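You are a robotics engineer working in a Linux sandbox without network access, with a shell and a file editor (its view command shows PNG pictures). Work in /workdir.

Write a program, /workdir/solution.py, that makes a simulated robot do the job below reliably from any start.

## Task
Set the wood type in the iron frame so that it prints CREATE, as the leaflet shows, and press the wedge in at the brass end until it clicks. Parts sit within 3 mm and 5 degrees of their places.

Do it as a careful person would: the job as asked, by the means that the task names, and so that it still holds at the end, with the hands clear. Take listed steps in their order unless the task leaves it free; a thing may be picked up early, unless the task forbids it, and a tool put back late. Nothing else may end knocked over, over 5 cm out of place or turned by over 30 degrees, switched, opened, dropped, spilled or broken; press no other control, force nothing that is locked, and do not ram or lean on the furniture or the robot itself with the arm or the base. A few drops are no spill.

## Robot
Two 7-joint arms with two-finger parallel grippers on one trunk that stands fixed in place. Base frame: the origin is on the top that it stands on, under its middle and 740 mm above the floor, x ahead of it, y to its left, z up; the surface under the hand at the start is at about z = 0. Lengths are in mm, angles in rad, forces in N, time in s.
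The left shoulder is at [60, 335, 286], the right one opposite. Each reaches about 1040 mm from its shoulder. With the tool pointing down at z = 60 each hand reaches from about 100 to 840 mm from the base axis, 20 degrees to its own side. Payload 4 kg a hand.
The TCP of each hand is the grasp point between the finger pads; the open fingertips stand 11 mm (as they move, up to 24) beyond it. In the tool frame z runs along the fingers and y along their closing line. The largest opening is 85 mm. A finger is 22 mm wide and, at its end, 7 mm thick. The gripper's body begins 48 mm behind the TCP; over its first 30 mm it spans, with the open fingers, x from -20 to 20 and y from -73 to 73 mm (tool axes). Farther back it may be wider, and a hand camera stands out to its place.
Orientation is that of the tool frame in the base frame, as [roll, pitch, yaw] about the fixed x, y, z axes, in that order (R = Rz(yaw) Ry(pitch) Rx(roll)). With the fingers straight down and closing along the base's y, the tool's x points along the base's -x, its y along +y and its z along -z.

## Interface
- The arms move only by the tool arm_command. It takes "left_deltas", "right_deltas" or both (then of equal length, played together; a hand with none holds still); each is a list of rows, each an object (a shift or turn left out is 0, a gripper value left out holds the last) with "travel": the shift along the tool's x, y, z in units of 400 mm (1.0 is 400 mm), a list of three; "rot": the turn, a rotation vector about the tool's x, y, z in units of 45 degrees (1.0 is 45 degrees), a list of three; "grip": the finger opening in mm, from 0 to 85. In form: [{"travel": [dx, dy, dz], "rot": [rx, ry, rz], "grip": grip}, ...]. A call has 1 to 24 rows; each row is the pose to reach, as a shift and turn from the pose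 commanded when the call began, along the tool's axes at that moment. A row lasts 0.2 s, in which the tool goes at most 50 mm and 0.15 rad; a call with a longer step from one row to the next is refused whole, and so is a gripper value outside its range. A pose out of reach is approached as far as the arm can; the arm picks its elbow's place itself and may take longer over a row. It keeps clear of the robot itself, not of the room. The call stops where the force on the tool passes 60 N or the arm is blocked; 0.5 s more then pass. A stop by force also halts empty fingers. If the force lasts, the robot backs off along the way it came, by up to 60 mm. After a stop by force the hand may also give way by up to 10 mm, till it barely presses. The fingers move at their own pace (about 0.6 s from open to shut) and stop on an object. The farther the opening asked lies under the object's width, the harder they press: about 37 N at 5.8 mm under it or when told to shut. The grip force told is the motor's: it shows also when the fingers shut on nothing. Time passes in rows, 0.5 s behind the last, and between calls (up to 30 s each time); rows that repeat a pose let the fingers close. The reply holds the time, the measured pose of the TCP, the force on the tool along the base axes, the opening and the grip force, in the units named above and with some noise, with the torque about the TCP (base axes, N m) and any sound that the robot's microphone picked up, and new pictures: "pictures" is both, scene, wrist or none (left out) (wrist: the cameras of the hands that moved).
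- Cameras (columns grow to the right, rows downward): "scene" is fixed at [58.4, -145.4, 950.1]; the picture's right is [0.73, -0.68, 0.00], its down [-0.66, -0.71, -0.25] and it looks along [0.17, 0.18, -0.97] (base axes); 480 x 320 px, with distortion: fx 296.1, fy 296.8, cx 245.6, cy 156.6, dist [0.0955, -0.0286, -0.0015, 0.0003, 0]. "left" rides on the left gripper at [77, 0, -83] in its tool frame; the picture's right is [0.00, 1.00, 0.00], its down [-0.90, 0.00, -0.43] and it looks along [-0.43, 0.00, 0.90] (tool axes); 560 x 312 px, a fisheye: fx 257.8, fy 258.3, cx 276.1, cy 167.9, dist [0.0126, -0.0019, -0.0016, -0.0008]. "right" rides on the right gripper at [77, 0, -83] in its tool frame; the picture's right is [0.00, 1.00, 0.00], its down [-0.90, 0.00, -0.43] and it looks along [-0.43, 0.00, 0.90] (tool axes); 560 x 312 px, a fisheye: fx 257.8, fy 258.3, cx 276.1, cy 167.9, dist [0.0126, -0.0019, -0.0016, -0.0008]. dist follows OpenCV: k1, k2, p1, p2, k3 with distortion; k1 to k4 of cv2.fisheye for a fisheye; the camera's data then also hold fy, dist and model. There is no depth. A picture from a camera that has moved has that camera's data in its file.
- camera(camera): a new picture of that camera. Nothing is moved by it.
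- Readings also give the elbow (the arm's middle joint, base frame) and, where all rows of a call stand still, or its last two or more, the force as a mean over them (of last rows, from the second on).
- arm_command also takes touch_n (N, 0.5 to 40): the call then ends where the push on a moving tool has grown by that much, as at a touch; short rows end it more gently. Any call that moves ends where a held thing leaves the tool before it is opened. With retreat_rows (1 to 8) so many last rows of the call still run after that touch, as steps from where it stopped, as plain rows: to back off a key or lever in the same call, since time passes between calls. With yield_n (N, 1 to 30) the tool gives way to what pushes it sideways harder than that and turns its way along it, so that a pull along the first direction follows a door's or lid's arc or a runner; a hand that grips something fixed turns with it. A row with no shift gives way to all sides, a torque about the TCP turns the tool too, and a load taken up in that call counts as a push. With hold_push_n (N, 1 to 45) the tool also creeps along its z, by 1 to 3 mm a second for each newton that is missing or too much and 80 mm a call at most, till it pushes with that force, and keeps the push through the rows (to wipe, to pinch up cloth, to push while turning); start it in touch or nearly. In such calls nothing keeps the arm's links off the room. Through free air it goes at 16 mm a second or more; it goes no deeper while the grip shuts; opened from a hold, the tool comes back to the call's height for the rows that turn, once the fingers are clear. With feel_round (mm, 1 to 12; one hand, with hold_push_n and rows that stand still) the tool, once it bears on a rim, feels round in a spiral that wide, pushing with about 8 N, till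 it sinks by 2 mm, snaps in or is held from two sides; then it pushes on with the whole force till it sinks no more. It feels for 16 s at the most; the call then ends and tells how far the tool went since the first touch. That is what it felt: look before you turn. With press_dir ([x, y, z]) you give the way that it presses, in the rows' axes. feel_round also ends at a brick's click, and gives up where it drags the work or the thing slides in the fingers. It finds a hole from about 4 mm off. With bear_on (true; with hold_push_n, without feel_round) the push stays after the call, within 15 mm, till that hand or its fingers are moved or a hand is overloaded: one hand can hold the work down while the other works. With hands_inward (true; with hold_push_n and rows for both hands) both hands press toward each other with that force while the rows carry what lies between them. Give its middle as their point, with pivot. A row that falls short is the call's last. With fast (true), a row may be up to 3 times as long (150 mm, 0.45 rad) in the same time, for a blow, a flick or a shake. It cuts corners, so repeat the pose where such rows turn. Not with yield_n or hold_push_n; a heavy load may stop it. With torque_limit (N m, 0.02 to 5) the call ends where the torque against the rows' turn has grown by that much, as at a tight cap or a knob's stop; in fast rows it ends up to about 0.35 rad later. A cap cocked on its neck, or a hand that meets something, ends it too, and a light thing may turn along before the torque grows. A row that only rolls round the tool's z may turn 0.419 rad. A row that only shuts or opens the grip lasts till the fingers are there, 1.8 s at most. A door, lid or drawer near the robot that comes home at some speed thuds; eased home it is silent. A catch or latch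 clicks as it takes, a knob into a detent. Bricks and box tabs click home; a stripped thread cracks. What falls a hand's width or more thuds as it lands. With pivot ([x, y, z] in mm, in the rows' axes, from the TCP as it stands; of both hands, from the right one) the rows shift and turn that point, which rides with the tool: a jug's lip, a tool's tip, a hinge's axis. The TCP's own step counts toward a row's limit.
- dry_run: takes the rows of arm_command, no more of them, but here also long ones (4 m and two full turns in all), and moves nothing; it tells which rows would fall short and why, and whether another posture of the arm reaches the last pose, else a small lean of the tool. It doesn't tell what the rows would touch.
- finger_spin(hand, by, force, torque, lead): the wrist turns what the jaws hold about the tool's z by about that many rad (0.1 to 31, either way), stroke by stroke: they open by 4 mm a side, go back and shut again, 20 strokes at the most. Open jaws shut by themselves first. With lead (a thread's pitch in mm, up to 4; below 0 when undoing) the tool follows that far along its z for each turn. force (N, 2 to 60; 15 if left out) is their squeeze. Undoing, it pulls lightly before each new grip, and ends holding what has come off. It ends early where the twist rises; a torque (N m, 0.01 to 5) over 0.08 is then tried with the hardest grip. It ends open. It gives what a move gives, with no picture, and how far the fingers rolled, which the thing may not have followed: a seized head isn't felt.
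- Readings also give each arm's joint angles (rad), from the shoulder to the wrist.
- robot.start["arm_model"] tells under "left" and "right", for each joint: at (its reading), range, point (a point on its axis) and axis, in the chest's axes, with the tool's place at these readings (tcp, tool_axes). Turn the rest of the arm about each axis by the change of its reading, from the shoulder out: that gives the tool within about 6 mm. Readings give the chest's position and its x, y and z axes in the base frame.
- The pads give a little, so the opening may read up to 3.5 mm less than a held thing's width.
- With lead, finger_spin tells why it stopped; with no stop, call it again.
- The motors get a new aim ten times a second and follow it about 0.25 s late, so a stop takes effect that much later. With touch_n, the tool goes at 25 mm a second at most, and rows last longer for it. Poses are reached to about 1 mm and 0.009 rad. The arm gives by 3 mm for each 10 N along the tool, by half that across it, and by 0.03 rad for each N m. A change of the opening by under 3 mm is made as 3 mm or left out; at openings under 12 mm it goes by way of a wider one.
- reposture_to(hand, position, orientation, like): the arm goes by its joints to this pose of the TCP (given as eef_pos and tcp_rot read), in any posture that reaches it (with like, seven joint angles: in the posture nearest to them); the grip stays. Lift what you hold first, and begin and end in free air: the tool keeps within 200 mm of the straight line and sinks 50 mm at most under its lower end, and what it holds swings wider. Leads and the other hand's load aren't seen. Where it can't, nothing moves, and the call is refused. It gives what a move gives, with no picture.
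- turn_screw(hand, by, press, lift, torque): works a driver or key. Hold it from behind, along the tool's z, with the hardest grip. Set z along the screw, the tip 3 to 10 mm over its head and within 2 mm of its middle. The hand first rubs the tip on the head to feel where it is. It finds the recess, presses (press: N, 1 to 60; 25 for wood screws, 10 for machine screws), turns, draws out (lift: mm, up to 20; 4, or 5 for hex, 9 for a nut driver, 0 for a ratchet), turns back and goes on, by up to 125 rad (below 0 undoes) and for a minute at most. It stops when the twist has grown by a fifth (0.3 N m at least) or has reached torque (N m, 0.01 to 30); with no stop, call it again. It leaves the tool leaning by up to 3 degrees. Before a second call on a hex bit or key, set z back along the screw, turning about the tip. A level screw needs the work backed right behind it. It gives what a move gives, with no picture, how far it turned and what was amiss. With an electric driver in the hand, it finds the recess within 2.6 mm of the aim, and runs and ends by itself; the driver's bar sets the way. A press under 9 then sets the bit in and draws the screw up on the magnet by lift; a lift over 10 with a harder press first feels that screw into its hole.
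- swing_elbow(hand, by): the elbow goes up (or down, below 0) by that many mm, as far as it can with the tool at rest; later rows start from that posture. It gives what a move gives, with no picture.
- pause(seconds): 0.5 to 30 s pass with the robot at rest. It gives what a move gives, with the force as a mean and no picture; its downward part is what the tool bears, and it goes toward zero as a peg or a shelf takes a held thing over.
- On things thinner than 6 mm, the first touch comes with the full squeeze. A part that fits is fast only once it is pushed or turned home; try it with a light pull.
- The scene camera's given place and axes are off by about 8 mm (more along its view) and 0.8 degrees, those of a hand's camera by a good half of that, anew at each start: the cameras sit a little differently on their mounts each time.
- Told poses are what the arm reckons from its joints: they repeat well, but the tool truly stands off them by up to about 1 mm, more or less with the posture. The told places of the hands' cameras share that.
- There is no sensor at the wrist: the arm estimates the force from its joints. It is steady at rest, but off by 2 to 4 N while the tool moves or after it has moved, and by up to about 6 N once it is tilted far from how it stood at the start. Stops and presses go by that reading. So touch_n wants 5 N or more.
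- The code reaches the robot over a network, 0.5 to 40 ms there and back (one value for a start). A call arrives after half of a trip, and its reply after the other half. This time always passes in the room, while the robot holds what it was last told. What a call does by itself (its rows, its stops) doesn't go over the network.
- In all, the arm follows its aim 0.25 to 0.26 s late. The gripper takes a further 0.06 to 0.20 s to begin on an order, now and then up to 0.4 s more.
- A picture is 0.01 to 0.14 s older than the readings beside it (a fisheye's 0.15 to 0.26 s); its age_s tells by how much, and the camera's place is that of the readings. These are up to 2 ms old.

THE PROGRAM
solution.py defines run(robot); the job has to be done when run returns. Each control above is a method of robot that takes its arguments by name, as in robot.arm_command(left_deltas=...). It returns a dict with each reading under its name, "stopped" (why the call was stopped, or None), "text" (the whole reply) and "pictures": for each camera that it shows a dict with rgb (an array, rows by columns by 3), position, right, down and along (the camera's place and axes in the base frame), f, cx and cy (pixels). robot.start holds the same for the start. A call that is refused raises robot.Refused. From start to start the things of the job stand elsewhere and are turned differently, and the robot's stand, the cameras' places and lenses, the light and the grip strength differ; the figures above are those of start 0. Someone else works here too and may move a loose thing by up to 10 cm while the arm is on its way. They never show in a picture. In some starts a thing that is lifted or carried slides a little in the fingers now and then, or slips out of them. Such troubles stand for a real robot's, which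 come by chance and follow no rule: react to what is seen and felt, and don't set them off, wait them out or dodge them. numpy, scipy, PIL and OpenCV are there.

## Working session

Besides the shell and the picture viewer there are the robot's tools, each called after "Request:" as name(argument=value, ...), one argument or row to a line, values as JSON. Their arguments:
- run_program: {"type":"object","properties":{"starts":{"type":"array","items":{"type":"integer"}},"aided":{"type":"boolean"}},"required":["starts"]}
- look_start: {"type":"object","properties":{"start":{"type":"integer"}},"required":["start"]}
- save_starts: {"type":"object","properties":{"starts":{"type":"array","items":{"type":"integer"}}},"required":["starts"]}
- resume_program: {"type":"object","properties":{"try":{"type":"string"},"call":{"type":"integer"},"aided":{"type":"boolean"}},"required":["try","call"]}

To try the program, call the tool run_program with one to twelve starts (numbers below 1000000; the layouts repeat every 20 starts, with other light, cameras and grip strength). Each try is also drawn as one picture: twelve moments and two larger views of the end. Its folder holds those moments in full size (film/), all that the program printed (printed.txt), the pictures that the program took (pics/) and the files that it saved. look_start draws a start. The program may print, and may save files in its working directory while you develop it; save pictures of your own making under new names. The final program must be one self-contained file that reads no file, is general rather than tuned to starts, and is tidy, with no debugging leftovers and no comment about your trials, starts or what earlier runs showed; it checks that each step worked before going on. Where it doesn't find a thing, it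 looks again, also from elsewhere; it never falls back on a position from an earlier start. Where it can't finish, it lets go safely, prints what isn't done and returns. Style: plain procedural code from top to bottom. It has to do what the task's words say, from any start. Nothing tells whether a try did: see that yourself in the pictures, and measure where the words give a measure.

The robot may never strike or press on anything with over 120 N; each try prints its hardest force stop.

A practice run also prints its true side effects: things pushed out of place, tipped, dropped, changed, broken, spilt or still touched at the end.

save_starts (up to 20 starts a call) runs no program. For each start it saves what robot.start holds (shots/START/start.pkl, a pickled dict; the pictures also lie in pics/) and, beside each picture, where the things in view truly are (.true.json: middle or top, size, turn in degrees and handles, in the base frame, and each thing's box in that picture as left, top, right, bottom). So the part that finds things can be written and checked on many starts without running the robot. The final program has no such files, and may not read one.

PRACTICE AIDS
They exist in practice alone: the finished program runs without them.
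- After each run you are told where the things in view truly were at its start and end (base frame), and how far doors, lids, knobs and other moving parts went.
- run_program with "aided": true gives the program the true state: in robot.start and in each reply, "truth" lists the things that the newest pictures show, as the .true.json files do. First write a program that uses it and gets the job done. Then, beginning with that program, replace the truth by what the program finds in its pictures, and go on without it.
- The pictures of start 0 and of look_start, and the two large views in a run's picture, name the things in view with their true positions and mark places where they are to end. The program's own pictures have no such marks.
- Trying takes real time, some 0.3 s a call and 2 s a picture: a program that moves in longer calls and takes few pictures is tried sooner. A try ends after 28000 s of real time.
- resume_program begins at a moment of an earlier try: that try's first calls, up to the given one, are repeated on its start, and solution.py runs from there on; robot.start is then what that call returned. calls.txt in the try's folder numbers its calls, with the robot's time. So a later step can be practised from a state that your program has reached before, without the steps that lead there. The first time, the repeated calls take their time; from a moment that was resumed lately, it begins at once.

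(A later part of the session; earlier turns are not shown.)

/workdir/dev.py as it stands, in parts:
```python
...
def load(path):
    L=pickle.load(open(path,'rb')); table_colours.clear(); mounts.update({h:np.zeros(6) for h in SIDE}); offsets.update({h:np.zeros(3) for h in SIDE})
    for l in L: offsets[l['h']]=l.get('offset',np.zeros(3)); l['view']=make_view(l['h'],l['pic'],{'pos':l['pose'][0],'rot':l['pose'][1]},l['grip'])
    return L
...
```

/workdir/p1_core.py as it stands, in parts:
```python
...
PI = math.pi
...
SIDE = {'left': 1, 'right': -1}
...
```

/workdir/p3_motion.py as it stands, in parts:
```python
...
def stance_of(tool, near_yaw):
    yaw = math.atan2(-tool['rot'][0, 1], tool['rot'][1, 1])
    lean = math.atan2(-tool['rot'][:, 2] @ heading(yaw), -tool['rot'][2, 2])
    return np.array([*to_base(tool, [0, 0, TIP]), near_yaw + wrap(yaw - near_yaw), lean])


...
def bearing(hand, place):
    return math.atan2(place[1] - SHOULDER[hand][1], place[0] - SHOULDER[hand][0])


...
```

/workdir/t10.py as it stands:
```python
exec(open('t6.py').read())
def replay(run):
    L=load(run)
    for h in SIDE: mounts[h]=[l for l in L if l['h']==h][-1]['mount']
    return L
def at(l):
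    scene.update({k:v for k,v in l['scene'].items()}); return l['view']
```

Request:
run_program(
  starts=[5,0,2,3,7,12],
  aided=true,
)

```text
start 5: the program ran to its end; ended at 866 s after 659 calls; force stops 0; side effects: none; picture: runs/014_start5/film.png
truly, at the start (base frame, mm): iron type frame middle [307.0, 49.0, 9.0], turned 138.0 degrees; letter c block middle [287.0, -153.0, 17.0], turned -92.0 degrees; letter r block middle [351.0, 277.0, 17.0], turned -106.0 degrees; letter e block middle [277.0, 355.0, 17.0], turned -6.0 degrees; letter a block middle [271.0, 284.0, 17.0], turned -92.0 degrees; letter t block middle [364.0, -166.0, 17.0], turned 74.0 degrees; letter e block middle [279.0, -225.0, 17.0], turned -110.0 degrees; flower block middle [359.0, 348.0, 17.0], turned -81.0 degrees; red wedge middle [356.0, -238.0, 16.0], turned -90.0 degrees; wedge tray middle [337.0, -231.0, 6.0], turned -98.0 degrees; word stamp leaflet middle [611.0, 103.0, 133.0], turned -90.0 degrees; letter n block middle [267.0, -294.0, 17.0], turned -89.0 degrees; letter tray middle [339.0, 349.0, 6.0], turned -96.0 degrees; letter k block middle [291.0, 424.0, 17.0], turned -103.0 degrees
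truly, at the end (base frame, mm): iron type frame middle [307.0, 49.0, 9.0], turned 138.0 degrees; letter c block middle [249.0, 101.0, 20.0], turned 138.0 degrees; letter r block middle [267.0, 84.0, 20.0], turned 138.0 degrees; letter e block middle [340.0, 19.0, 20.0], turned 138.0 degrees; letter a block middle [303.0, 52.0, 20.0], turned 138.0 degrees; letter t block middle [323.0, 35.0, 20.0], turned 138.0 degrees; letter e block middle [285.0, 68.0, 20.0], turned 138.0 degrees; flower block middle [356.0, 5.0, 20.0], turned 138.0 degrees; red wedge middle [369.0, -7.0, 19.0], turned -43.0 degrees; letter k block middle [291.0, 424.0, 17.0], turned -103.0 degrees; pink t-shirt middle [315.0, 607.0, 22.0], its own corners (two of the hem, then the upper outer ends) [[338.0, 556.0, 3.0], [309.0, 611.0, 2.0], [377.0, 639.0, 1.0], [200.0, 563.0, 2.0]], the middle of its top edge [280.0, 652.0, 2.0], 22% lying open; letter tray middle [339.0, 349.0, 6.0], turned -96.0 degrees
e frame [ 0.1 -0.2] 0.1° m0.86
  line C-1 R-0 E-1 A-0 T-1 E-1 f-1
  advance True
STEP #594 wedge pic 71 setbacks 0
    swing l [36.9, 422.0, 695.9] -> [38.0, 386.0, 702.1] [ 0.6 -0.9 -0.2]
  examine wedge(390.9 -208.9 16.5 87° m0.76)
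     truth red wedge [392.0, -210.0, 16.0] -93.0 tilt 0
  plan_setting right [ 390.5 -215.4   14.    -1.6    0. ] -> [372.1  -9.2  16.   -0.7  -0. ] gap 47
     fit pick wedge [-0.2  0. ] -0.5° m0.82
  pick [ 390.4 -215.5   14.    -1.6    0. ]
     fit seat wedge [1.  0.9] 0.0° m0.52
     fit seat frame [-0.5  0.8] -0.1° m0.97
  seat True
    swing r [294.9, -227.1, 619.1] -> [240.9, -178.9, 634.9] [-0.4 -0.1 -0.4]
     fit check_line frame [ 0.7 -0.3] 0.1° m0.84
  line C-0 R-0 E-1 A-0 T-1 E-1 f-1 w+0
  advance True
    >#647 press_wedge r None snap [371.5, -9.8, 52.8] [-2.9, -3.5, 24.7] 25
  press_wedge True
     fit check_line frame [0.  0.2] 0.0° m0.84
  line C-0 R-0 E-1 A-1 T-1 E-1 f-1 w+0
CREATE is set and the wedge has clicked.
pictures 79 cpu 49 widest elbow {'left': 446.0, 'right': 431.2}
..........................................................................................................................................................................................................................................................................................................................................................................................................................................................................................................................................................................................................................................................................................................................................................................................................................................................................................................................................................................................................................................................................................................................................................................................................................................................................................................................................................................................................................................................................................................

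start 0: the program ran to its end; ended at 666 s after 523 calls; force stops 0; side effects: none; picture: runs/014_start0/film.png
truly, at the start (base frame, mm): iron type frame middle [239.0, -23.0, 9.0], turned -20.0 degrees; letter c block middle [223.0, -156.0, 17.0], turned -87.0 degrees; letter r block middle [320.0, 230.0, 17.0], turned -96.0 degrees; letter e block middle [233.0, 295.0, 17.0], turned 4.0 degrees; letter a block middle [240.0, 223.0, 17.0], turned -82.0 degrees; letter t block middle [301.0, -163.0, 17.0], turned 79.0 degrees; letter e block middle [221.0, -228.0, 17.0], turned -105.0 degrees; flower block middle [315.0, 302.0, 17.0], turned -71.0 degrees; red wedge middle [299.0, -235.0, 16.0], turned -85.0 degrees; word stamp leaflet middle [549.0, -75.0, 133.0], turned -95.0 degrees; wedge tray middle [279.0, -229.0, 6.0], turned -93.0 degrees; letter n block middle [215.0, -298.0, 17.0], turned -84.0 degrees; letter tray middle [295.0, 299.0, 6.0], turned -86.0 degrees; letter k block middle [234.0, 365.0, 17.0], turned -93.0 degrees
truly, at the end (base frame, mm): iron type frame middle [239.0, -23.0, 9.0], turned -20.0 degrees; letter c block middle [313.0, -50.0, 20.0], turned -20.0 degrees; letter r block middle [289.0, -41.0, 20.0], turned -20.0 degrees; letter e block middle [197.0, -8.0, 20.0], turned -20.0 degrees; letter a block middle [243.0, -25.0, 20.0], turned -20.0 degrees; letter t block middle [219.0, -16.0, 20.0], turned -20.0 degrees; letter e block middle [267.0, -33.0, 20.0], turned -20.0 degrees; flower block middle [178.0, -1.0, 20.0], turned 160.0 degrees; red wedge middle [161.0, 5.0, 19.0], turned 160.0 degrees; pink t-shirt middle [265.0, 557.0, 22.0], its own corners (two of the hem, then the upper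 outer ends) [[288.0, 507.0, 3.0], [259.0, 561.0, 2.0], [327.0, 590.0, 1.0], [150.0, 513.0, 2.0]], the middle of its top edge [230.0, 602.0, 2.0], 22% lying open; letter k block middle [234.0, 365.0, 17.0], turned -93.0 degrees
0
  examine wedge(291.0 -228.8 16.5 -174° m0.70)
     truth red wedge [291.0, -230.0, 16.0] 7.0 tilt 0
    dry: r row 10, 11, 12, 13 (row 10: joint 6, 7 at its end (1 is at the shoulder); short by 5.0 mm and 0.436 rad; anoth
  plan_setting left [ 297.4 -228.1   14.     0.1    0. ] -> [156.1   7.1  16.    2.8  -0. ] gap 47
     fit pick wedge [-0.1  0.1] 0.1° m0.90
  pick [ 297.5 -228.1   14.     0.1    0. ]
     fit seat wedge [0.  0.3] 0.0° m0.51
     fit seat frame [-0.4 -0.2] -0.1° m0.98
  seat True
    swing l [-22.9, 115.9, 638.0] -> [41.8, 143.9, 663.1] [ 0.  -0.2  0.1]
    swing l [41.8, 143.9, 663.1] -> [79.0, 157.0, 669.0] [ 0.1  0.  -0.1]
     fit check_line frame [0.4 0.2] 0.2° m0.81
  line C-1 R+0 E-1 A-0 T-1 E-1 f-1 w+0
  advance True
    >#511 press_wedge l None snap [156.3, 6.3, 52.8] [-3.0, 4.4, 24.3] 25
  press_wedge True
     fit check_line frame [0.1 0.1] -0.0° m0.85
  line C-1 R+0 E-1 A-0 T-1 E-1 f-1 w-0
CREATE is set and the wedge has clicked.
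pictures 61 cpu 29 widest elbow {'left': 558.2, 'right': 445.8}
..........................................................................................................................................................................................................................................................................................................................................................................................................................................................................................................................................................................................................................................................................................................................................................................................................................................................................................................................................................................................................................................................................................................................................................................................................................................................................................................................................................................................................................................................................................................

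start 2: the program ran to its end; ended at 106 s after 159 calls; force stops 0; side effects: none; picture: runs/014_start2/film.png
truly, at the start (base frame, mm): iron type frame middle [228.0, 1.0, 9.0], turned 110.0 degrees; letter c block middle [215.0, -226.0, 17.0], turned -77.0 degrees; letter r block middle [293.0, 179.0, 17.0], turned -101.0 degrees; letter e block middle [212.0, 250.0, 17.0], turned -1.0 degrees; letter a block middle [213.0, 178.0, 17.0], turned -87.0 degrees; letter t block middle [293.0, -219.0, 17.0], turned 89.0 degrees; letter e block middle [225.0, -297.0, 17.0], turned -95.0 degrees; flower block middle [294.0, 251.0, 17.0], turned -76.0 degrees; red wedge middle [303.0, -290.0, 16.0], turned -75.0 degrees; word stamp leaflet middle [545.0, -11.0, 133.0], turned -89.0 degrees; letter tray middle [274.0, 249.0, 6.0], turned -91.0 degrees; wedge tray middle [283.0, -289.0, 6.0], turned -83.0 degrees; letter k block middle [219.0, 320.0, 17.0], turned -98.0 degrees; letter n block middle [231.0, -367.0, 17.0], turned -74.0 degrees
truly, at the end (base frame, mm): iron type frame middle [228.0, 1.0, 9.0], turned 110.0 degrees; letter c block middle [215.0, -226.0, 17.0], turned -77.0 degrees; letter r block middle [293.0, 179.0, 17.0], turned -101.0 degrees; letter e block middle [212.0, 250.0, 17.0], turned -1.0 degrees; letter a block middle [213.0, 178.0, 17.0], turned -87.0 degrees; letter t block middle [293.0, -219.0, 17.0], turned 89.0 degrees; letter e block middle [225.0, -297.0, 17.0], turned -95.0 degrees; flower block middle [294.0, 251.0, 17.0], turned -76.0 degrees; red wedge middle [303.0, -290.0, 16.0], turned -75.0 degrees; pink t-shirt middle [265.0, 557.0, 22.0], its own corners (two of the hem, then the upper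 outer ends) [[288.0, 507.0, 3.0], [259.0, 561.0, 2.0], [327.0, 590.0, 1.0], [150.0, 513.0, 2.0]], the middle of its top edge [230.0, 602.0, 2.0], 22% lying open; letter n block middle [231.0, -367.0, 17.0], turned -74.0 degrees
 the shoulder); short by 35.0 mm and 0.035 rad; another post
    dry: r row 5, 6, 7, 8, 9 (row 5: joint 5, 7 at its end (1 is at the shoulder); short by 45.0 mm and 0.105 rad; anothe
    dry: r row 4, 5, 6, 7, 8, 9, 10 (row 4: joint 5, 7 at its end (1 is at the shoulder); short by 26.0 mm and 0.087 rad;
    dry: r row 4, 5, 6, 7, 8, 9, 10 (row 4: joint 5, 7 at its end (1 is at the shoulder); short by 47.0 mm and 0.175 rad;
    dry: r row 4, 5, 6, 7, 8, 9, 10 (row 4: joint 5, 7 at its end (1 is at the shoulder); short by 64.0 mm and 0.279 rad;
    dry: r row 4, 5, 6, 7, 8 (row 4: joint 5, 7 at its end (1 is at the shoulder); short by 54.0 mm and 0.192 rad; anothe
    dry: r row 3, 4, 5, 6, 7, 8 (row 3: joint 5, 7 at its end (1 is at the shoulder); short by 7.0 mm and 0.035 rad; anot
    dry: r row 3, 4, 5, 6, 7, 8 (row 3: joint 5, 7 at its end (1 is at the shoulder); short by 25.0 mm and 0.122 rad; ano
  calibrate None
Not done: the frame was not found, so no type is set.
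pictures 12 cpu 3 widest elbow {'left': 478.1, 'right': 449.1}
..........................................................................................................................................................................................................................................................................................................................................................................................................................................................................................................................................................................................................................................................................................................................................................................................................................................................................................................................................................................................................................................................................................................................................................................................................................................................................................................................................................................................................................................................................................................

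start 3: the program ran to its end; ended at 1431 s after 1077 calls; force stops 0; side effects: none; picture: runs/014_start3/film.png
truly, at the start (base frame, mm): iron type frame middle [288.0, 13.0, 9.0], turned -75.0 degrees; letter c block middle [245.0, -171.0, 17.0], turned -87.0 degrees; letter r block middle [306.0, 208.0, 17.0], turned -102.0 degrees; letter e block middle [227.0, 281.0, 17.0], turned -2.0 degrees; letter a block middle [226.0, 209.0, 17.0], turned -88.0 degrees; letter t block middle [323.0, -176.0, 17.0], turned 79.0 degrees; letter e block middle [244.0, -243.0, 17.0], turned -105.0 degrees; flower block middle [309.0, 280.0, 17.0], turned -77.0 degrees; red wedge middle [322.0, -248.0, 16.0], turned -85.0 degrees; word stamp leaflet middle [564.0, -26.0, 133.0], turned -91.0 degrees; letter tray middle [289.0, 278.0, 6.0], turned -92.0 degrees; letter k block middle [236.0, 351.0, 17.0], turned -99.0 degrees; wedge tray middle [302.0, -244.0, 6.0], turned -93.0 degrees; letter n block middle [239.0, -313.0, 17.0], turned -84.0 degrees
truly, at the end (base frame, mm): iron type frame middle [288.0, 13.0, 9.0], turned -75.0 degrees; letter c block middle [308.0, -63.0, 20.0], turned -75.0 degrees; letter r block middle [301.0, -39.0, 20.0], turned -75.0 degrees; letter e block middle [276.0, 55.0, 20.0], turned -75.0 degrees; letter a block middle [289.0, 8.0, 20.0], turned -75.0 degrees; letter t block middle [282.0, 33.0, 20.0], turned -75.0 degrees; letter e block middle [295.0, -16.0, 20.0], turned -75.0 degrees; flower block middle [271.0, 76.0, 20.0], turned -75.0 degrees; red wedge middle [266.0, 93.0, 19.0], turned -75.0 degrees; pink t-shirt middle [265.0, 557.0, 22.0], its own corners (two of the hem, then the upper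 outer ends) [[288.0, 506.0, 3.0], [259.0, 561.0, 2.0], [327.0, 589.0, 1.0], [150.0, 513.0, 2.0]], the middle of its top edge [230.0, 602.0, 2.0], 22% lying open; letter k block middle [236.0, 351.0, 17.0], turned -99.0 degrees
wing r [108.0, -245.0, 694.9] -> [114.9, -290.0, 701.1] [0.  0.  0.1]
    swing r [86.8, -212.0, 689.1] -> [75.0, -232.0, 694.9] [ 0.1  0.1 -0.5]
    swing l [39.0, 431.2, 693.9] -> [42.0, 402.1, 700.1] [ 0.  -0.2  1. ]
  plan_setting left [ 322.1 -243.6   14.     1.7    0. ] -> [265.2  96.   16.    1.8  -0. ] gap 47
    swing l [115.8, 102.0, 635.0] -> [128.0, 113.9, 640.9] [-0.2  0.2  0.7]
     fit pick wedge [0.5 0.1] -0.1° m0.91
  pick [ 322.3 -244.    14.     1.7    0. ]
     fit seat wedge [-0.8 -0.5] 0.0° m0.60
     fit seat frame [-0.   0.5] -0.1° m0.97
  seat True
     fit check_line frame [ 0.4 -0.1] -0.0° m0.81
  line C-0 R-0 E-1 A-1 T-1 E-1 f-1 w+0
  advance True
    >#1065 press_wedge l None  [265.8, 94.9, 52.8] [-2.0, 5.0, 25.7] 25
    >#1066 press_wedge l None snap [265.8, 94.9, 52.8] [-3.1, 6.6, 36.8] 36
  press_wedge True
     fit check_line frame [0.1 0. ] -0.0° m0.84
  line C-0 R-0 E-1 A-1 T-1 E-1 f-2 w+0
CREATE is set and the wedge has clicked.
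pictures 119 cpu 99 widest elbow {'left': 440.0, 'right': 450.9}
..........................................................................................................................................................................................................................................................................................................................................................................................................................................................................................................................................................................................................................................................................................................................................................................................................................................................................................................................................................................................................................................................................................................................................................................................................................................................................................................................................................................................................................................................................................................

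start 7: the program ran to its end; ended at 163 s after 192 calls; force stops 0; side effects: none; picture: runs/014_start7/film.png
truly, at the start (base frame, mm): iron type frame middle [372.0, 108.0, 9.0], turned -20.0 degrees; letter c block middle [295.0, -143.0, 17.0], turned -87.0 degrees; letter r block middle [362.0, 258.0, 17.0], turned -92.0 degrees; letter e block middle [271.0, 317.0, 17.0], turned 8.0 degrees; letter a block middle [283.0, 246.0, 17.0], turned -78.0 degrees; letter t block middle [373.0, -148.0, 17.0], turned 79.0 degrees; letter e block middle [294.0, -215.0, 17.0], turned -105.0 degrees; flower block middle [352.0, 330.0, 17.0], turned -67.0 degrees; red wedge middle [372.0, -220.0, 16.0], turned -85.0 degrees; word stamp leaflet middle [612.0, 17.0, 133.0], turned -89.0 degrees; wedge tray middle [352.0, -215.0, 6.0], turned -93.0 degrees; letter tray middle [333.0, 325.0, 6.0], turned -82.0 degrees; letter n block middle [289.0, -285.0, 17.0], turned -84.0 degrees; letter k block middle [268.0, 387.0, 17.0], turned -89.0 degrees; pink t-shirt middle [315.0, 607.0, 22.0], its own corners (two of the hem, then the upper outer ends) [[338.0, 556.0, 3.0], [309.0, 611.0, 2.0], [377.0, 639.0, 1.0], [200.0, 563.0, 2.0]], the middle of its top edge [280.0, 652.0, 2.0], 22% lying open
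truly, at the end (base frame, mm): iron type frame middle [372.0, 108.0, 9.0], turned -20.0 degrees; letter c block middle [295.0, -143.0, 17.0], turned -87.0 degrees; letter r block middle [362.0, 258.0, 17.0], turned -92.0 degrees; letter e block middle [271.0, 317.0, 17.0], turned 8.0 degrees; letter a block middle [283.0, 246.0, 17.0], turned -78.0 degrees; letter t block middle [373.0, -148.0, 17.0], turned 79.0 degrees; letter e block middle [294.0, -215.0, 17.0], turned -105.0 degrees; flower block middle [352.0, 330.0, 17.0], turned -67.0 degrees; red wedge middle [372.0, -220.0, 16.0], turned -85.0 degrees; letter k block middle [268.0, 387.0, 17.0], turned -89.0 degrees; pink t-shirt middle [315.0, 607.0, 22.0], its own corners (two of the hem, then the upper outer ends) [[338.0, 556.0, 3.0], [309.0, 611.0, 2.0], [377.0, 639.0, 1.0], [200.0, 563.0, 2.0]], the middle of its top edge [280.0, 652.0, 2.0], 22% lying open; letter tray middle [333.0, 325.0, 6.0], turned -82.0 degrees
 2, 3 (row 2: joint 1, 7 at its end (1 is at the shoulder); short by 13.0 mm and 0.192 rad; another posture
    swing l [291.0, 339.9, 637.0] -> [291.0, 339.9, 637.0] [0. 0. 0.]
    dry: l row 2, 3, 4, 5, 6 (row 2: joint 1, 7 at its end (1 is at the shoulder); short by 3.0 mm and 0.244 rad; another
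    swing l [291.0, 339.9, 637.0] -> [291.0, 339.9, 637.0] [-0.1  0.   0. ]
    dry: l row 2, 3, 4, 5, 6 (row 2: joint 1, 7 at its end (1 is at the shoulder); short by 3.0 mm and 0.384 rad; another
    swing l [291.0, 339.9, 637.0] -> [291.0, 339.9, 637.0] [0. 0. 0.]
    dry: l row 2, 3, 4, 5, 6, 7 (row 2: joint 1, 7 at its end (1 is at the shoulder); short by 4.0 mm and 0.314 rad; anot
  calibrate None
    swing l [292.0, 364.0, 634.8] -> [265.8, 342.0, 653.1] [ 0.1 -0.1  0.2]
    swing l [109.0, 451.0, 686.1] -> [83.0, 391.0, 702.1] [-0.4 -0.6 -0.1]
    swing l [42.9, 471.9, 681.9] -> [38.0, 411.1, 698.0] [ 1.  -0.9 -0.3]
Not done: the frame was not found, so no type is set.
pictures 14 cpu 3 widest elbow {'left': 477.1, 'right': 352.9}
..........................................................................................................................................................................................................................................................................................................................................................................................................................................................................................................................................................................................................................................................................................................................................................................................................................................................................................................................................................................................................................................................................................................................................................................................................................................................................................................................................................................................................................................................................................................

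start 12: the program ran to its end; ended at 938 s after 716 calls; force stops 0; side effects: none; picture: runs/014_start12/film.png
truly, at the start (base frame, mm): iron type frame middle [211.0, 48.0, 9.0], turned 19.0 degrees; letter c block middle [232.0, -152.0, 17.0], turned -79.0 degrees; letter r block middle [308.0, 184.0, 17.0], turned -104.0 degrees; letter e block middle [231.0, 260.0, 17.0], turned -4.0 degrees; letter a block middle [228.0, 188.0, 17.0], turned -90.0 degrees; letter t block middle [310.0, -148.0, 17.0], turned 87.0 degrees; letter e block middle [240.0, -224.0, 17.0], turned -97.0 degrees; flower block middle [313.0, 256.0, 17.0], turned -79.0 degrees; red wedge middle [318.0, -219.0, 16.0], turned -77.0 degrees; word stamp leaflet middle [561.0, -13.0, 133.0], turned -90.0 degrees; letter tray middle [293.0, 255.0, 6.0], turned -94.0 degrees; letter k block middle [242.0, 329.0, 17.0], turned -101.0 degrees; wedge tray middle [298.0, -217.0, 6.0], turned -85.0 degrees; letter n block middle [244.0, -294.0, 17.0], turned -76.0 degrees
truly, at the end (base frame, mm): iron type frame middle [211.0, 48.0, 9.0], turned 19.0 degrees; letter c block middle [285.0, 74.0, 20.0], turned 19.0 degrees; letter r block middle [262.0, 66.0, 20.0], turned 19.0 degrees; letter e block middle [239.0, 57.0, 20.0], turned 19.0 degrees; letter a block middle [216.0, 50.0, 20.0], turned 19.0 degrees; letter t block middle [191.0, 41.0, 20.0], turned 19.0 degrees; letter e block middle [170.0, 33.0, 20.0], turned 19.0 degrees; flower block middle [150.0, 26.0, 20.0], turned -161.0 degrees; red wedge middle [133.0, 20.0, 19.0], turned -160.0 degrees; pink t-shirt middle [265.0, 557.0, 22.0], its own corners (two of the hem, then the upper outer ends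) [[288.0, 507.0, 3.0], [259.0, 561.0, 2.0], [327.0, 590.0, 1.0], [150.0, 513.0, 2.0]], the middle of its top edge [230.0, 602.0, 2.0], 22% lying open; letter k block middle [242.0, 329.0, 17.0], turned -101.0 degrees
 fit seat frame [-0.  -0.2] -0.1° m0.97
  seat True
     fit check_line frame [-0.1  0.5] 0.1° m0.81
  line C+0 R-0 E-1 A+0 T-1 E-1 f-1
  advance True
STEP #650 wedge pic 78 setbacks 0
  examine wedge(317.8 -219.9 16.5 103° m0.73)
     truth red wedge [318.0, -219.0, 16.0] -77.0 tilt 0
  plan_setting right [ 319.3 -226.5   14.    -1.3   -0.1] -> [127.5  17.9  16.   -2.8  -0.1] gap 47
     fit pick wedge [ 0.6 -0.2] -0.4° m0.84
  pick [ 319.3 -225.9   14.    -1.4   -0.1]
     fit seat wedge [-0.  -0.9] 0.0° m0.45
     fit seat frame [ 0.  -0.7] -0.3° m0.93
  seat True
    swing r [40.9, -117.1, 648.9] -> [63.2, -124.9, 653.9] [ 0.1  0.2 -0.1]
     fit check_line frame [-0.1  0.2] 0.0° m0.83
  line C-1 R+0 E-1 A-1 T-1 E-1 f-1 w-0
  advance True
    >#704 press_wedge r None snap [129.8, 19.5, 53.3] [-4.5, -4.9, 25.0] 25
  press_wedge True
     fit check_line frame [-0.2  0.1] 0.0° m0.86
  line C-0 R-0 E-1 A-1 T-1 E-1 f-1 w-0
CREATE is set and the wedge has clicked.
pictures 86 cpu 66 widest elbow {'left': 493.1, 'right': 461.1}
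..........................................................................................................................................................................................................................................................................................................................................................................................................................................................................................................................................................................................................................................................................................................................................................................................................................................................................................................................................................................................................................................................................................................................................................................................................................................................................................................................................................................................................................................................................................................
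```

```bash
cd /workdir && for s in 2 7; do echo == $s; cat runs/014_start$s/printed.txt | cut -c1-170 | head -32; done; cat > t20.py <<'E'
exec(open('t10.py').read()); exec(open('p3_motion.py').read())
for r in sys.argv[1:]:
  L=load('runs/%s/log.pkl'%r)
  for i,l in enumerate(L):
    s=stance_of(l['view']['tool'],0); h=l['h']
    print(i,l['call'],l['tag'][:22],h,s,'roll %.2f'%((SIDE[h]*(s[3]-bearing(h,s)))%(2*PI)),np.array(l['J']),l['elbow'])
E
python t20.py 014_start2 014_start7
```

```text
== 2
    swing r [240.9, -244.1, 656.1] -> [223.0, -289.8, 672.0] [ 0.1 -0.2  0.3]
    swing r [235.1, -28.9, 523.1] -> [235.1, -28.9, 523.1] [0.  0.1 0. ]
    REPOSTURE right None
  locate_frame True
    swing l [260.0, 236.0, 644.0] -> [185.1, 207.1, 668.1] [0.  0.1 0.2]
    dry: l row 7, 8 (row 7: the arm would meet the robot's body; short by 1.0 mm and 0.419 rad; another posture of the ar
    dry: l row 6, 7 (row 6: the arm would meet the robot's body; short by 1.0 mm and 0.663 rad; another posture of the ar
    swing l [47.1, 50.1, 599.9] -> [113.1, 87.8, 626.2] [ 0.1  0.7 -0.3]
    dry: l row 7, 8, 9, 10 (row 7: the arm would meet the robot's body; short by 2.0 mm and 1.344 rad; another posture of
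    dry: l row 6, 7, 8, 9 (row 6: the arm would meet the robot's body; short by 3.0 mm and 1.658 rad; another posture of 
  calibrate frame(227.9 0.6 9.0 110° m0.93 s0.71)
    swing l [32.0, 440.1, 690.8] -> [19.9, 418.8, 694.7] [ 0.4  0.5 -0.5]
    swing l [28.0, 478.1, 679.0] -> [18.1, 347.0, 704.0] [ 0.1 -0.3  0. ]
    swing r [41.0, -449.0, 688.7] -> [47.9, -375.0, 703.9] [ 0.   0.  -0.1]
    dry: r row 7, 8 (row 7: joint 1 at its end (1 is at the shoulder); short by 9.0 mm and 0.035 rad; another posture of 
    dry: r row 7, 8 (row 7: joint 1 at its end (1 is at the shoulder); short by 7.0 mm and 0.017 rad; another posture of 
    dry: r row 7, 8 (row 7: joint 1 at its end (1 is at the shoulder); short by 12.0 mm and 0.052 rad; another posture of
    dry: r row 8 (row 8: joint 1, 7 at its end (1 is at the shoulder); short by 54.0 mm and 0.07 rad; another posture of 
    dry: r row 8 (row 8: joint 1 at its end (1 is at the shoulder); short by 44.0 mm and 0.087 rad; another posture of th
    dry: r row 7, 8 (row 7: joint 1, 7 at its end (1 is at the shoulder); short by 13.0 mm and 0.0 rad; another posture o
    dry: r row 7, 8, 9 (row 7: joint 1, 7 at its end (1 is at the shoulder); short by 11.0 mm and 0.017 rad; another post
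    dry: r row 7, 8, 9 (row 7: joint 1 at its end (1 is at the shoulder); short by 7.0 mm and 0.017 rad; another posture 
    dry: r row 7, 8, 9 (row 7: joint 1, 7 at its end (1 is at the shoulder); short by 29.0 mm and 0.017 rad; another post
    dry: r row 5, 6, 7, 8 (row 5: joint 5, 7 at its end (1 is at the shoulder); short by 38.0 mm and 0.052 rad; another p
    dry: r row 6, 7, 8 (row 6: joint 5, 7 at its end (1 is at the shoulder); short by 23.0 mm and 0.052 rad; another post
    dry: r row 4, 5, 6, 7, 8 (row 4: joint 5, 7 at its end (1 is at the shoulder); short by 12.0 mm and 0.035 rad; anothe
    dry: r row 4, 5, 6, 7, 8, 9, 10 (row 4: joint 5, 7 at its end (1 is at the shoulder); short by 25.0 mm and 0.07 rad; 
    dry: r row 4, 5, 6, 7, 8, 9, 10 (row 4: joint 5, 7 at its end (1 is at the shoulder); short by 45.0 mm and 0.175 rad;
    dry: r row 4, 5, 6, 7, 8, 9, 10 (row 4: joint 5, 7 at its end (1 is at the shoulder); short by 62.0 mm and 0.279 rad;
    dry: r row 4, 5, 6, 7, 8 (row 4: joint 5, 7 at its end (1 is at the shoulder); short by 52.0 mm and 0.192 rad; anothe
    dry: r row 3, 4, 5, 6, 7, 8 (row 3: joint 5, 7 at its end (1 is at the shoulder); short by 6.0 mm and 0.017 rad; anot
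    dry: r row 3, 4, 5, 6, 7, 8 (row 3: joint 5, 7 at its end (1 is at the shoulder); short by 24.0 mm and 0.122 rad; ano
== 7
    swing l [191.0, 209.9, 667.0] -> [166.9, 306.0, 692.1] [ 0.2  0.3 -0.6]
    swing l [213.9, 16.7, 521.9] -> [213.9, 16.7, 521.9] [-0.1  0.1  0. ]
    dry: l row 1, 2, 3, 4 (row 1: joint 6, 7 at its end (1 is at the shoulder); short by 62.0 mm and 0.175 rad; another p
    swing l [213.9, 16.7, 521.9] -> [213.9, 16.7, 521.9] [0. 0. 0.]
    dry: l row 1, 2, 3, 4 (row 1: joint 6, 7 at its end (1 is at the shoulder); short by 61.0 mm and 0.279 rad; another p
    swing l [213.9, 16.7, 521.9] -> [213.9, 16.7, 521.9] [0.1 0.  0. ]
    dry: l row 1, 2, 3, 4 (row 1: joint 6, 7 at its end (1 is at the shoulder); short by 60.0 mm and 0.07 rad; another po
    swing l [213.9, 16.7, 521.9] -> [213.9, 16.7, 521.9] [-0.1  0.   0. ]
    REPOSTURE left None
  locate_frame True
    swing l [39.1, 453.1, 688.1] -> [45.9, 377.0, 704.3] [ 0.2 -0.1  0. ]
    swing l [101.9, 405.0, 698.0] -> [94.0, 370.8, 702.8] [0.  0.1 0. ]
    swing l [353.2, 358.9, 587.0] -> [332.1, 337.1, 607.0] [0.1 0.  0.1]
    swing l [376.1, 339.9, 564.1] -> [376.1, 339.9, 564.1] [ 0.  -0.1  0. ]
    swing l [376.1, 339.9, 564.1] -> [376.1, 339.9, 564.1] [-0.1  0.1 -0.1]
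    swing l [327.9, 346.0, 610.0] -> [320.1, 339.1, 617.1] [0.1 0.  0.2]
    swing l [298.0, 347.0, 633.1] -> [289.0, 337.9, 639.1] [0.1 0.  0. ]
    dry: l row 2, 3 (row 2: joint 1, 7 at its end (1 is at the shoulder); short by 25.0 mm and 0.471 rad; another posture
    swing l [289.0, 337.9, 639.1] -> [289.0, 337.9, 639.1] [-0.1  0.  -0.1]
    dry: l row 2, 3, 4 (row 2: joint 1, 7 at its end (1 is at the shoulder); short by 17.0 mm and 0.367 rad; another post
    swing l [289.0, 337.9, 639.1] -> [289.0, 337.9, 639.1] [0. 0. 0.]
    dry: l row 2, 3 (row 2: joint 1, 7 at its end (1 is at the shoulder); short by 15.0 mm and 0.192 rad; another posture
    swing l [289.0, 337.9, 639.1] -> [289.0, 337.9, 639.1] [0. 0. 0.]
    dry: l row 2, 3 (row 2: joint 1, 7 at its end (1 is at the shoulder); short by 21.0 mm and 0.454 rad; another posture
    swing l [289.0, 337.9, 639.1] -> [289.0, 337.9, 639.1] [0. 0. 0.]
    dry: l row 2, 3, 4 (row 2: joint 1, 7 at its end (1 is at the shoulder); short by 15.0 mm and 0.367 rad; another post
    swing l [289.0, 337.9, 639.1] -> [289.0, 337.9, 639.1] [0. 0. 0.]
    dry: l row 2, 3 (row 2: joint 1, 7 at its end (1 is at the shoulder); short by 12.0 mm and 0.175 rad; another posture
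    swing l [289.0, 337.9, 639.1] -> [289.0, 337.9, 639.1] [0. 0. 0.]
    dry: l row 2, 3, 4, 5, 6 (row 2: joint 1, 7 at its end (1 is at the shoulder); short by 3.0 mm and 0.244 rad; another
    swing l [289.0, 337.9, 639.1] -> [289.0, 337.9, 639.1] [0. 0. 0.]
    dry: l row 2, 3, 4, 5, 6 (row 2: joint 1, 7 at its end (1 is at the shoulder); short by 3.0 mm and 0.367 rad; another
0 4 survey/get_bearings/se left [300.31 170.35 329.8    1.57  -0.  ] roll 2.17 [ 0.04 -0.05 -0.51  1.75 -0.02  1.43  1.03] [38.0, 337.0, 705.9]
1 9 survey/get_bearings/se right [ 392.4  -260.86  330.2    -0.91   -0.  ] roll 1.13 [ 1.09  0.96  2.25  1.67 -0.8   2.05 -3.06] [235.0, -28.0, 521.1]
2 17 look_at/locate_frame/g left [290.11  17.15 270.     1.57  -0.  ] roll 2.51 [ 0.41  0.28 -0.68  1.65  0.18  1.28  0.45] [166.0, 290.9, 691.1]
3 21 look_at/calibrate/get_ left [240.12  -5.29 109.9    0.35   0.  ] roll 1.44 [ 0.47  0.56 -0.85  1.96  0.55  0.87  1.17] [260.0, 236.0, 644.0]
4 26 look_at/calibrate/get_ left [210.53  51.88  55.3    1.92  -0.  ] roll 3.00 [ 1.12  0.43  0.07  2.24 -0.07  0.47  0.22] [141.0, 175.0, 669.1]
5 30 look_at/calibrate/get_ left [247.55 -51.6   55.7    1.92   0.01] roll 3.04 [ 1.18  0.58  0.09  1.9  -0.08  0.66  0.19] [153.9, 119.0, 637.2]
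6 35 look_at/calibrate/get_ left [224.49 -10.65 110.3   -2.79   0.  ] roll 4.62 [ 1.53  0.43  0.56  2.01 -0.32  0.78 -1.14] [73.2, 152.1, 667.1]
7 41 look_at/calibrate/get_ left [246.62 -69.7   55.8   -1.62   0.  ] roll 5.80 [ 1.64  0.72  0.79  1.86 -0.67  0.85 -2.03] [47.1, 50.1, 599.9]
8 48 look_at/calibrate/get_ left [208.82  34.    55.4   -1.62   0.  ] roll 5.77 [ 1.38  0.46  0.37  2.21 -0.33  0.52 -2.28] [101.9, 145.9, 662.1]
9 81 look_at/locate_frame/g left [290.39  16.3  270.4    1.57   0.  ] roll 2.52 [ 0.79  0.22 -0.18  1.66  0.04  1.27  0.59] [128.1, 269.0, 697.1]
10 109 look_at/locate_frame/g left [289.74  16.65 269.6    1.58   0.  ] roll 2.52 [ 0.81  0.22 -0.16  1.66  0.04  1.26  0.59] [126.0, 269.1, 697.0]
11 137 look_at/locate_frame/g left [290.26  17.   269.6    1.57   0.  ] roll 2.52 [ 0.81  0.22 -0.16  1.66  0.04  1.27  0.6 ] [127.1, 267.9, 697.0]
0 5 survey/get_bearings/se left [378.06 244.54 329.7    0.88   0.  ] roll 1.16 [ 1.16  0.96  2.27  1.69 -0.78  2.05 -3.06] [213.9, 16.7, 521.9]
1 9 survey/get_bearings/se right [ 300.22 -169.45  329.5    -1.57    0.  ] roll 2.18 [ 0.07 -0.04 -0.48  1.75 -0.02  1.44  1.02] [39.1, -338.1, 706.0]
2 29 look_at/locate_frame/g right [299.48  16.84 269.5    1.98   0.  ] roll 5.28 [ 0.71  0.31 -0.35  1.55  0.11  1.3  -2.24] [160.0, -251.0, 687.0]
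3 43 look_at/calibrate/get_ left [433.    85.39  55.5    0.05  -0.  ] roll 0.64 [ 3.06 -0.86  2.14  1.85 -2.25 -0.96 -1.39] [376.1, 339.9, 564.1]
4 49 look_at/calibrate/get_ left [330.05 123.29  55.2    0.05   0.  ] roll 0.72 [ 3.03 -0.7   2.11  2.2  -2.22 -0.77 -1.59] [327.9, 346.0, 610.0]
5 55 look_at/calibrate/get_ left [375.28 107.66 110.1    1.22   0.  ] roll 1.85 [ 3.01 -0.61  2.13  2.   -2.48 -0.91 -2.46] [298.0, 347.0, 633.1]
6 83 look_at/locate_frame/g left [286.81  22.92 262.8    1.17   0.01] roll 2.12 [ 3.06 -0.59  1.59  1.74 -2.54 -1.41 -2.74] [289.0, 336.9, 639.0]
7 89 look_at/calibrate/get_ left [431.57  86.19  55.1    0.05  -0.  ] roll 0.64 [ 2.95 -1.13  1.75  1.86 -1.95 -1.29 -1.63] [434.0, 390.0, 469.0]
8 95 look_at/calibrate/get_ left [328.   122.98  54.5    0.05   0.  ] roll 0.72 [ 3.03 -0.71  2.11  2.2  -2.21 -0.78 -1.61] [329.9, 345.1, 609.1]
9 101 look_at/calibrate/get_ left [372.94 106.75 110.3    1.22   0.  ] roll 1.85 [ 3.   -0.62  2.12  2.   -2.47 -0.91 -2.47] [299.0, 347.9, 632.0]
10 140 look_at/locate_frame/g right [299.11  18.28 269.9    1.97  -0.  ] roll 5.29 [ 0.73  0.31 -0.32  1.55  0.1   1.29 -2.23] [157.0, -250.0, 687.0]
11 154 look_at/calibrate/get_ left [431.45  85.91  54.3    0.05   0.  ] roll 0.64 [ 3.06 -0.87  2.13  1.86 -2.24 -0.96 -1.4 ] [377.0, 341.0, 563.1]
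12 160 look_at/calibrate/get_ left [327.5  123.59  55.1    0.05  -0.  ] roll 0.72 [ 3.02 -0.71  2.1   2.21 -2.21 -0.77 -1.61] [328.9, 347.1, 609.2]
13 166 look_at/calibrate/get_ left [372.97 107.31 109.8    1.22  -0.  ] roll 1.85 [ 3.01 -0.62  2.12  2.   -2.47 -0.91 -2.47] [298.9, 346.9, 631.9]
```

```bash
cd /workdir && python - <<'E'
import pickle,glob,numpy as np
np.set_printoptions(precision=2,suppress=True,linewidth=200)
for k in range(20):
    try: s=pickle.load(open(f'shots/{k}/start.pkl','rb'))
    except Exception as e: print(k,e); continue
    print(k,*[(np.array(s[h+'_eef_pos']).round(),round(s[h+'_tcp_rot'][2],2),np.array(s[h+'_joint angles'])) for h in('left','right')])
E
head -12 runs/014_start2/calls.txt | cut -c1-200
```

```text
0 (array([429., 165., 320.]), 3.14, array([-0.09,  0.3 , -0.68,  1.53,  0.19,  1.38,  2.53])) (array([ 426., -175.,  274.]), 3.14, array([-0.14,  0.33, -0.72,  1.66,  0.23,  1.24,  2.51]))
1 (array([408., 212., 313.]), 3.14, array([-0.6 ,  0.4 , -1.3 ,  1.65,  0.39,  1.39,  2.4 ])) (array([ 439., -136.,  342.]), 3.14, array([-0.  ,  0.35, -0.69,  1.4 ,  0.22,  1.47,  2.46]))
2 (array([442., 127., 274.]), 3.14, array([ 0.03,  0.4 , -0.66,  1.55,  0.25,  1.27,  2.42])) (array([ 522., -386.,  290.]), -3.14, array([ 0.5 ,  0.52,  1.03,  1.45, -0.44,  1.42, -2.61]))
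3 (array([503., 206., 245.]), -3.14, array([-0.27,  0.56, -0.86,  1.52,  0.43,  1.26,  2.48])) (array([ 480., -254.,  346.]), 3.14, array([-0.56,  0.54, -1.27,  1.38,  0.52,  1.58,  2.48]))
4 (array([408., 212., 341.]), 3.14, array([-0.64,  0.48, -1.47,  1.57,  0.48,  1.53,  2.29])) (array([ 429., -165.,  288.]), 3.14, array([-0.16,  0.35, -0.79,  1.61,  0.26,  1.29,  2.47]))
5 (array([414., 199., 318.]), 3.14, array([-0.12,  0.22, -0.58,  1.62,  0.12,  1.34,  2.67])) (array([ 428., -168.,  297.]), 3.14, array([-0.17,  0.33, -0.79,  1.59,  0.24,  1.31,  2.48]))
6 (array([507., 318., 266.]), -3.14, array([-0.66,  0.63, -1.18,  1.52,  0.59,  1.39,  2.58])) (array([ 435., -148.,  291.]), -3.14, array([-0.04,  0.35, -0.69,  1.57,  0.23,  1.3 ,  2.47]))
7 (array([479., 339., 302.]), 3.14, array([ 0.8 ,  0.46,  1.25,  1.58, -0.44,  1.42, -2.66])) (array([ 441., -129.,  278.]), 3.14, array([ 0.05,  0.39, -0.62,  1.55,  0.23,  1.28,  2.44]))
8 (array([411., 206., 309.]), -3.14, array([-0.23,  0.23, -0.7 ,  1.65,  0.15,  1.32,  2.64])) (array([366., -90., 347.]), 3.14, array([ 0.39,  0.2 , -0.34,  1.51,  0.07,  1.44,  2.41]))
9 (array([509., 191., 241.]), -3.14, array([-0.17,  0.55, -0.75,  1.49,  0.39,  1.25,  2.51])) (array([ 477., -262.,  296.]), 3.14, array([-0.6 ,  0.56, -1.24,  1.53,  0.54,  1.43,  2.47]))
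10 (array([479., 256., 250.]), -3.14, array([-0.34,  0.43, -0.74,  1.63,  0.31,  1.2 ,  2.67])) (array([ 440., -134.,  285.]), 3.14, array([ 0.  ,  0.38, -0.67,  1.55,  0.24,  1.3 ,  2.44]))
11 (array([421., 185., 272.]), -3.14, array([-0.26,  0.34, -0.86,  1.69,  0.28,  1.23,  2.48])) (array([ 500., -212.,  293.]), 3.14, array([-0.32,  0.53, -0.95,  1.43,  0.43,  1.4 ,  2.5 ]))
12 (array([428., 167., 268.]), -3.14, array([-0.16,  0.37, -0.79,  1.66,  0.27,  1.23,  2.45])) (array([ 435., -148.,  329.]), 3.14, array([-0.02,  0.32, -0.66,  1.47,  0.2 ,  1.41,  2.5 ]))
13 (array([429., 167., 254.]), -3.14, array([-0.15,  0.38, -0.79,  1.69,  0.29,  1.19,  2.44])) (array([ 425., -175.,  348.]), 3.14, array([-0.17,  0.28, -0.76,  1.48,  0.19,  1.46,  2.54]))
14 (array([431., 161., 258.]), 3.14, array([-0.13,  0.38, -0.77,  1.67,  0.28,  1.21,  2.44])) (array([ 430., -161.,  274.]), -3.14, array([-0.11,  0.36, -0.74,  1.63,  0.25,  1.25,  2.47]))
15 (array([497., 222., 249.]), -3.14, array([-0.29,  0.51, -0.82,  1.55,  0.39,  1.25,  2.55])) (array([ 497., -220.,  297.]), -3.14, array([-0.35,  0.52, -0.98,  1.44,  0.44,  1.42,  2.51]))
16 (array([506., 335., 288.]), -3.14, array([ 0.69,  0.5 ,  1.12,  1.52, -0.45,  1.4 , -2.69])) (array([ 440., -133.,  282.]), -3.14, array([ 0.01,  0.39, -0.67,  1.55,  0.24,  1.29,  2.43]))
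17 (array([369.,  73., 346.]), 3.14, array([ 0.53,  0.23, -0.21,  1.48,  0.05,  1.44,  2.4 ])) (array([ 455., -299.,  286.]), 3.14, array([-0.79,  0.65, -1.48,  1.63,  0.65,  1.46,  2.4 ]))
18 (array([408., 212., 312.]), 3.14, array([-0.56,  0.36, -1.21,  1.65,  0.34,  1.37,  2.44])) (array([ 428., -170.,  291.]), 3.14, array([-0.18,  0.34, -0.8 ,  1.61,  0.25,  1.29,  2.48]))
19 (array([498., 218., 269.]), 3.14, array([-0.33,  0.53, -0.93,  1.5 ,  0.43,  1.33,  2.5 ])) (array([ 490., -235.,  279.]), -3.14, array([-0.43,  0.54, -1.04,  1.51,  0.47,  1.36,  2.5 ]))
1 1.3 s arm_command
2 4.4 s arm_command
3 5.5 s pause
4 5.5 s camera
5 7.1 s arm_command
6 8.6 s swing_elbow
7 11.4 s arm_command
8 12.4 s pause
9 12.4 s camera
10 13.6 s arm_command
11 14.4 s swing_elbow
12 15.1 s arm_command
```

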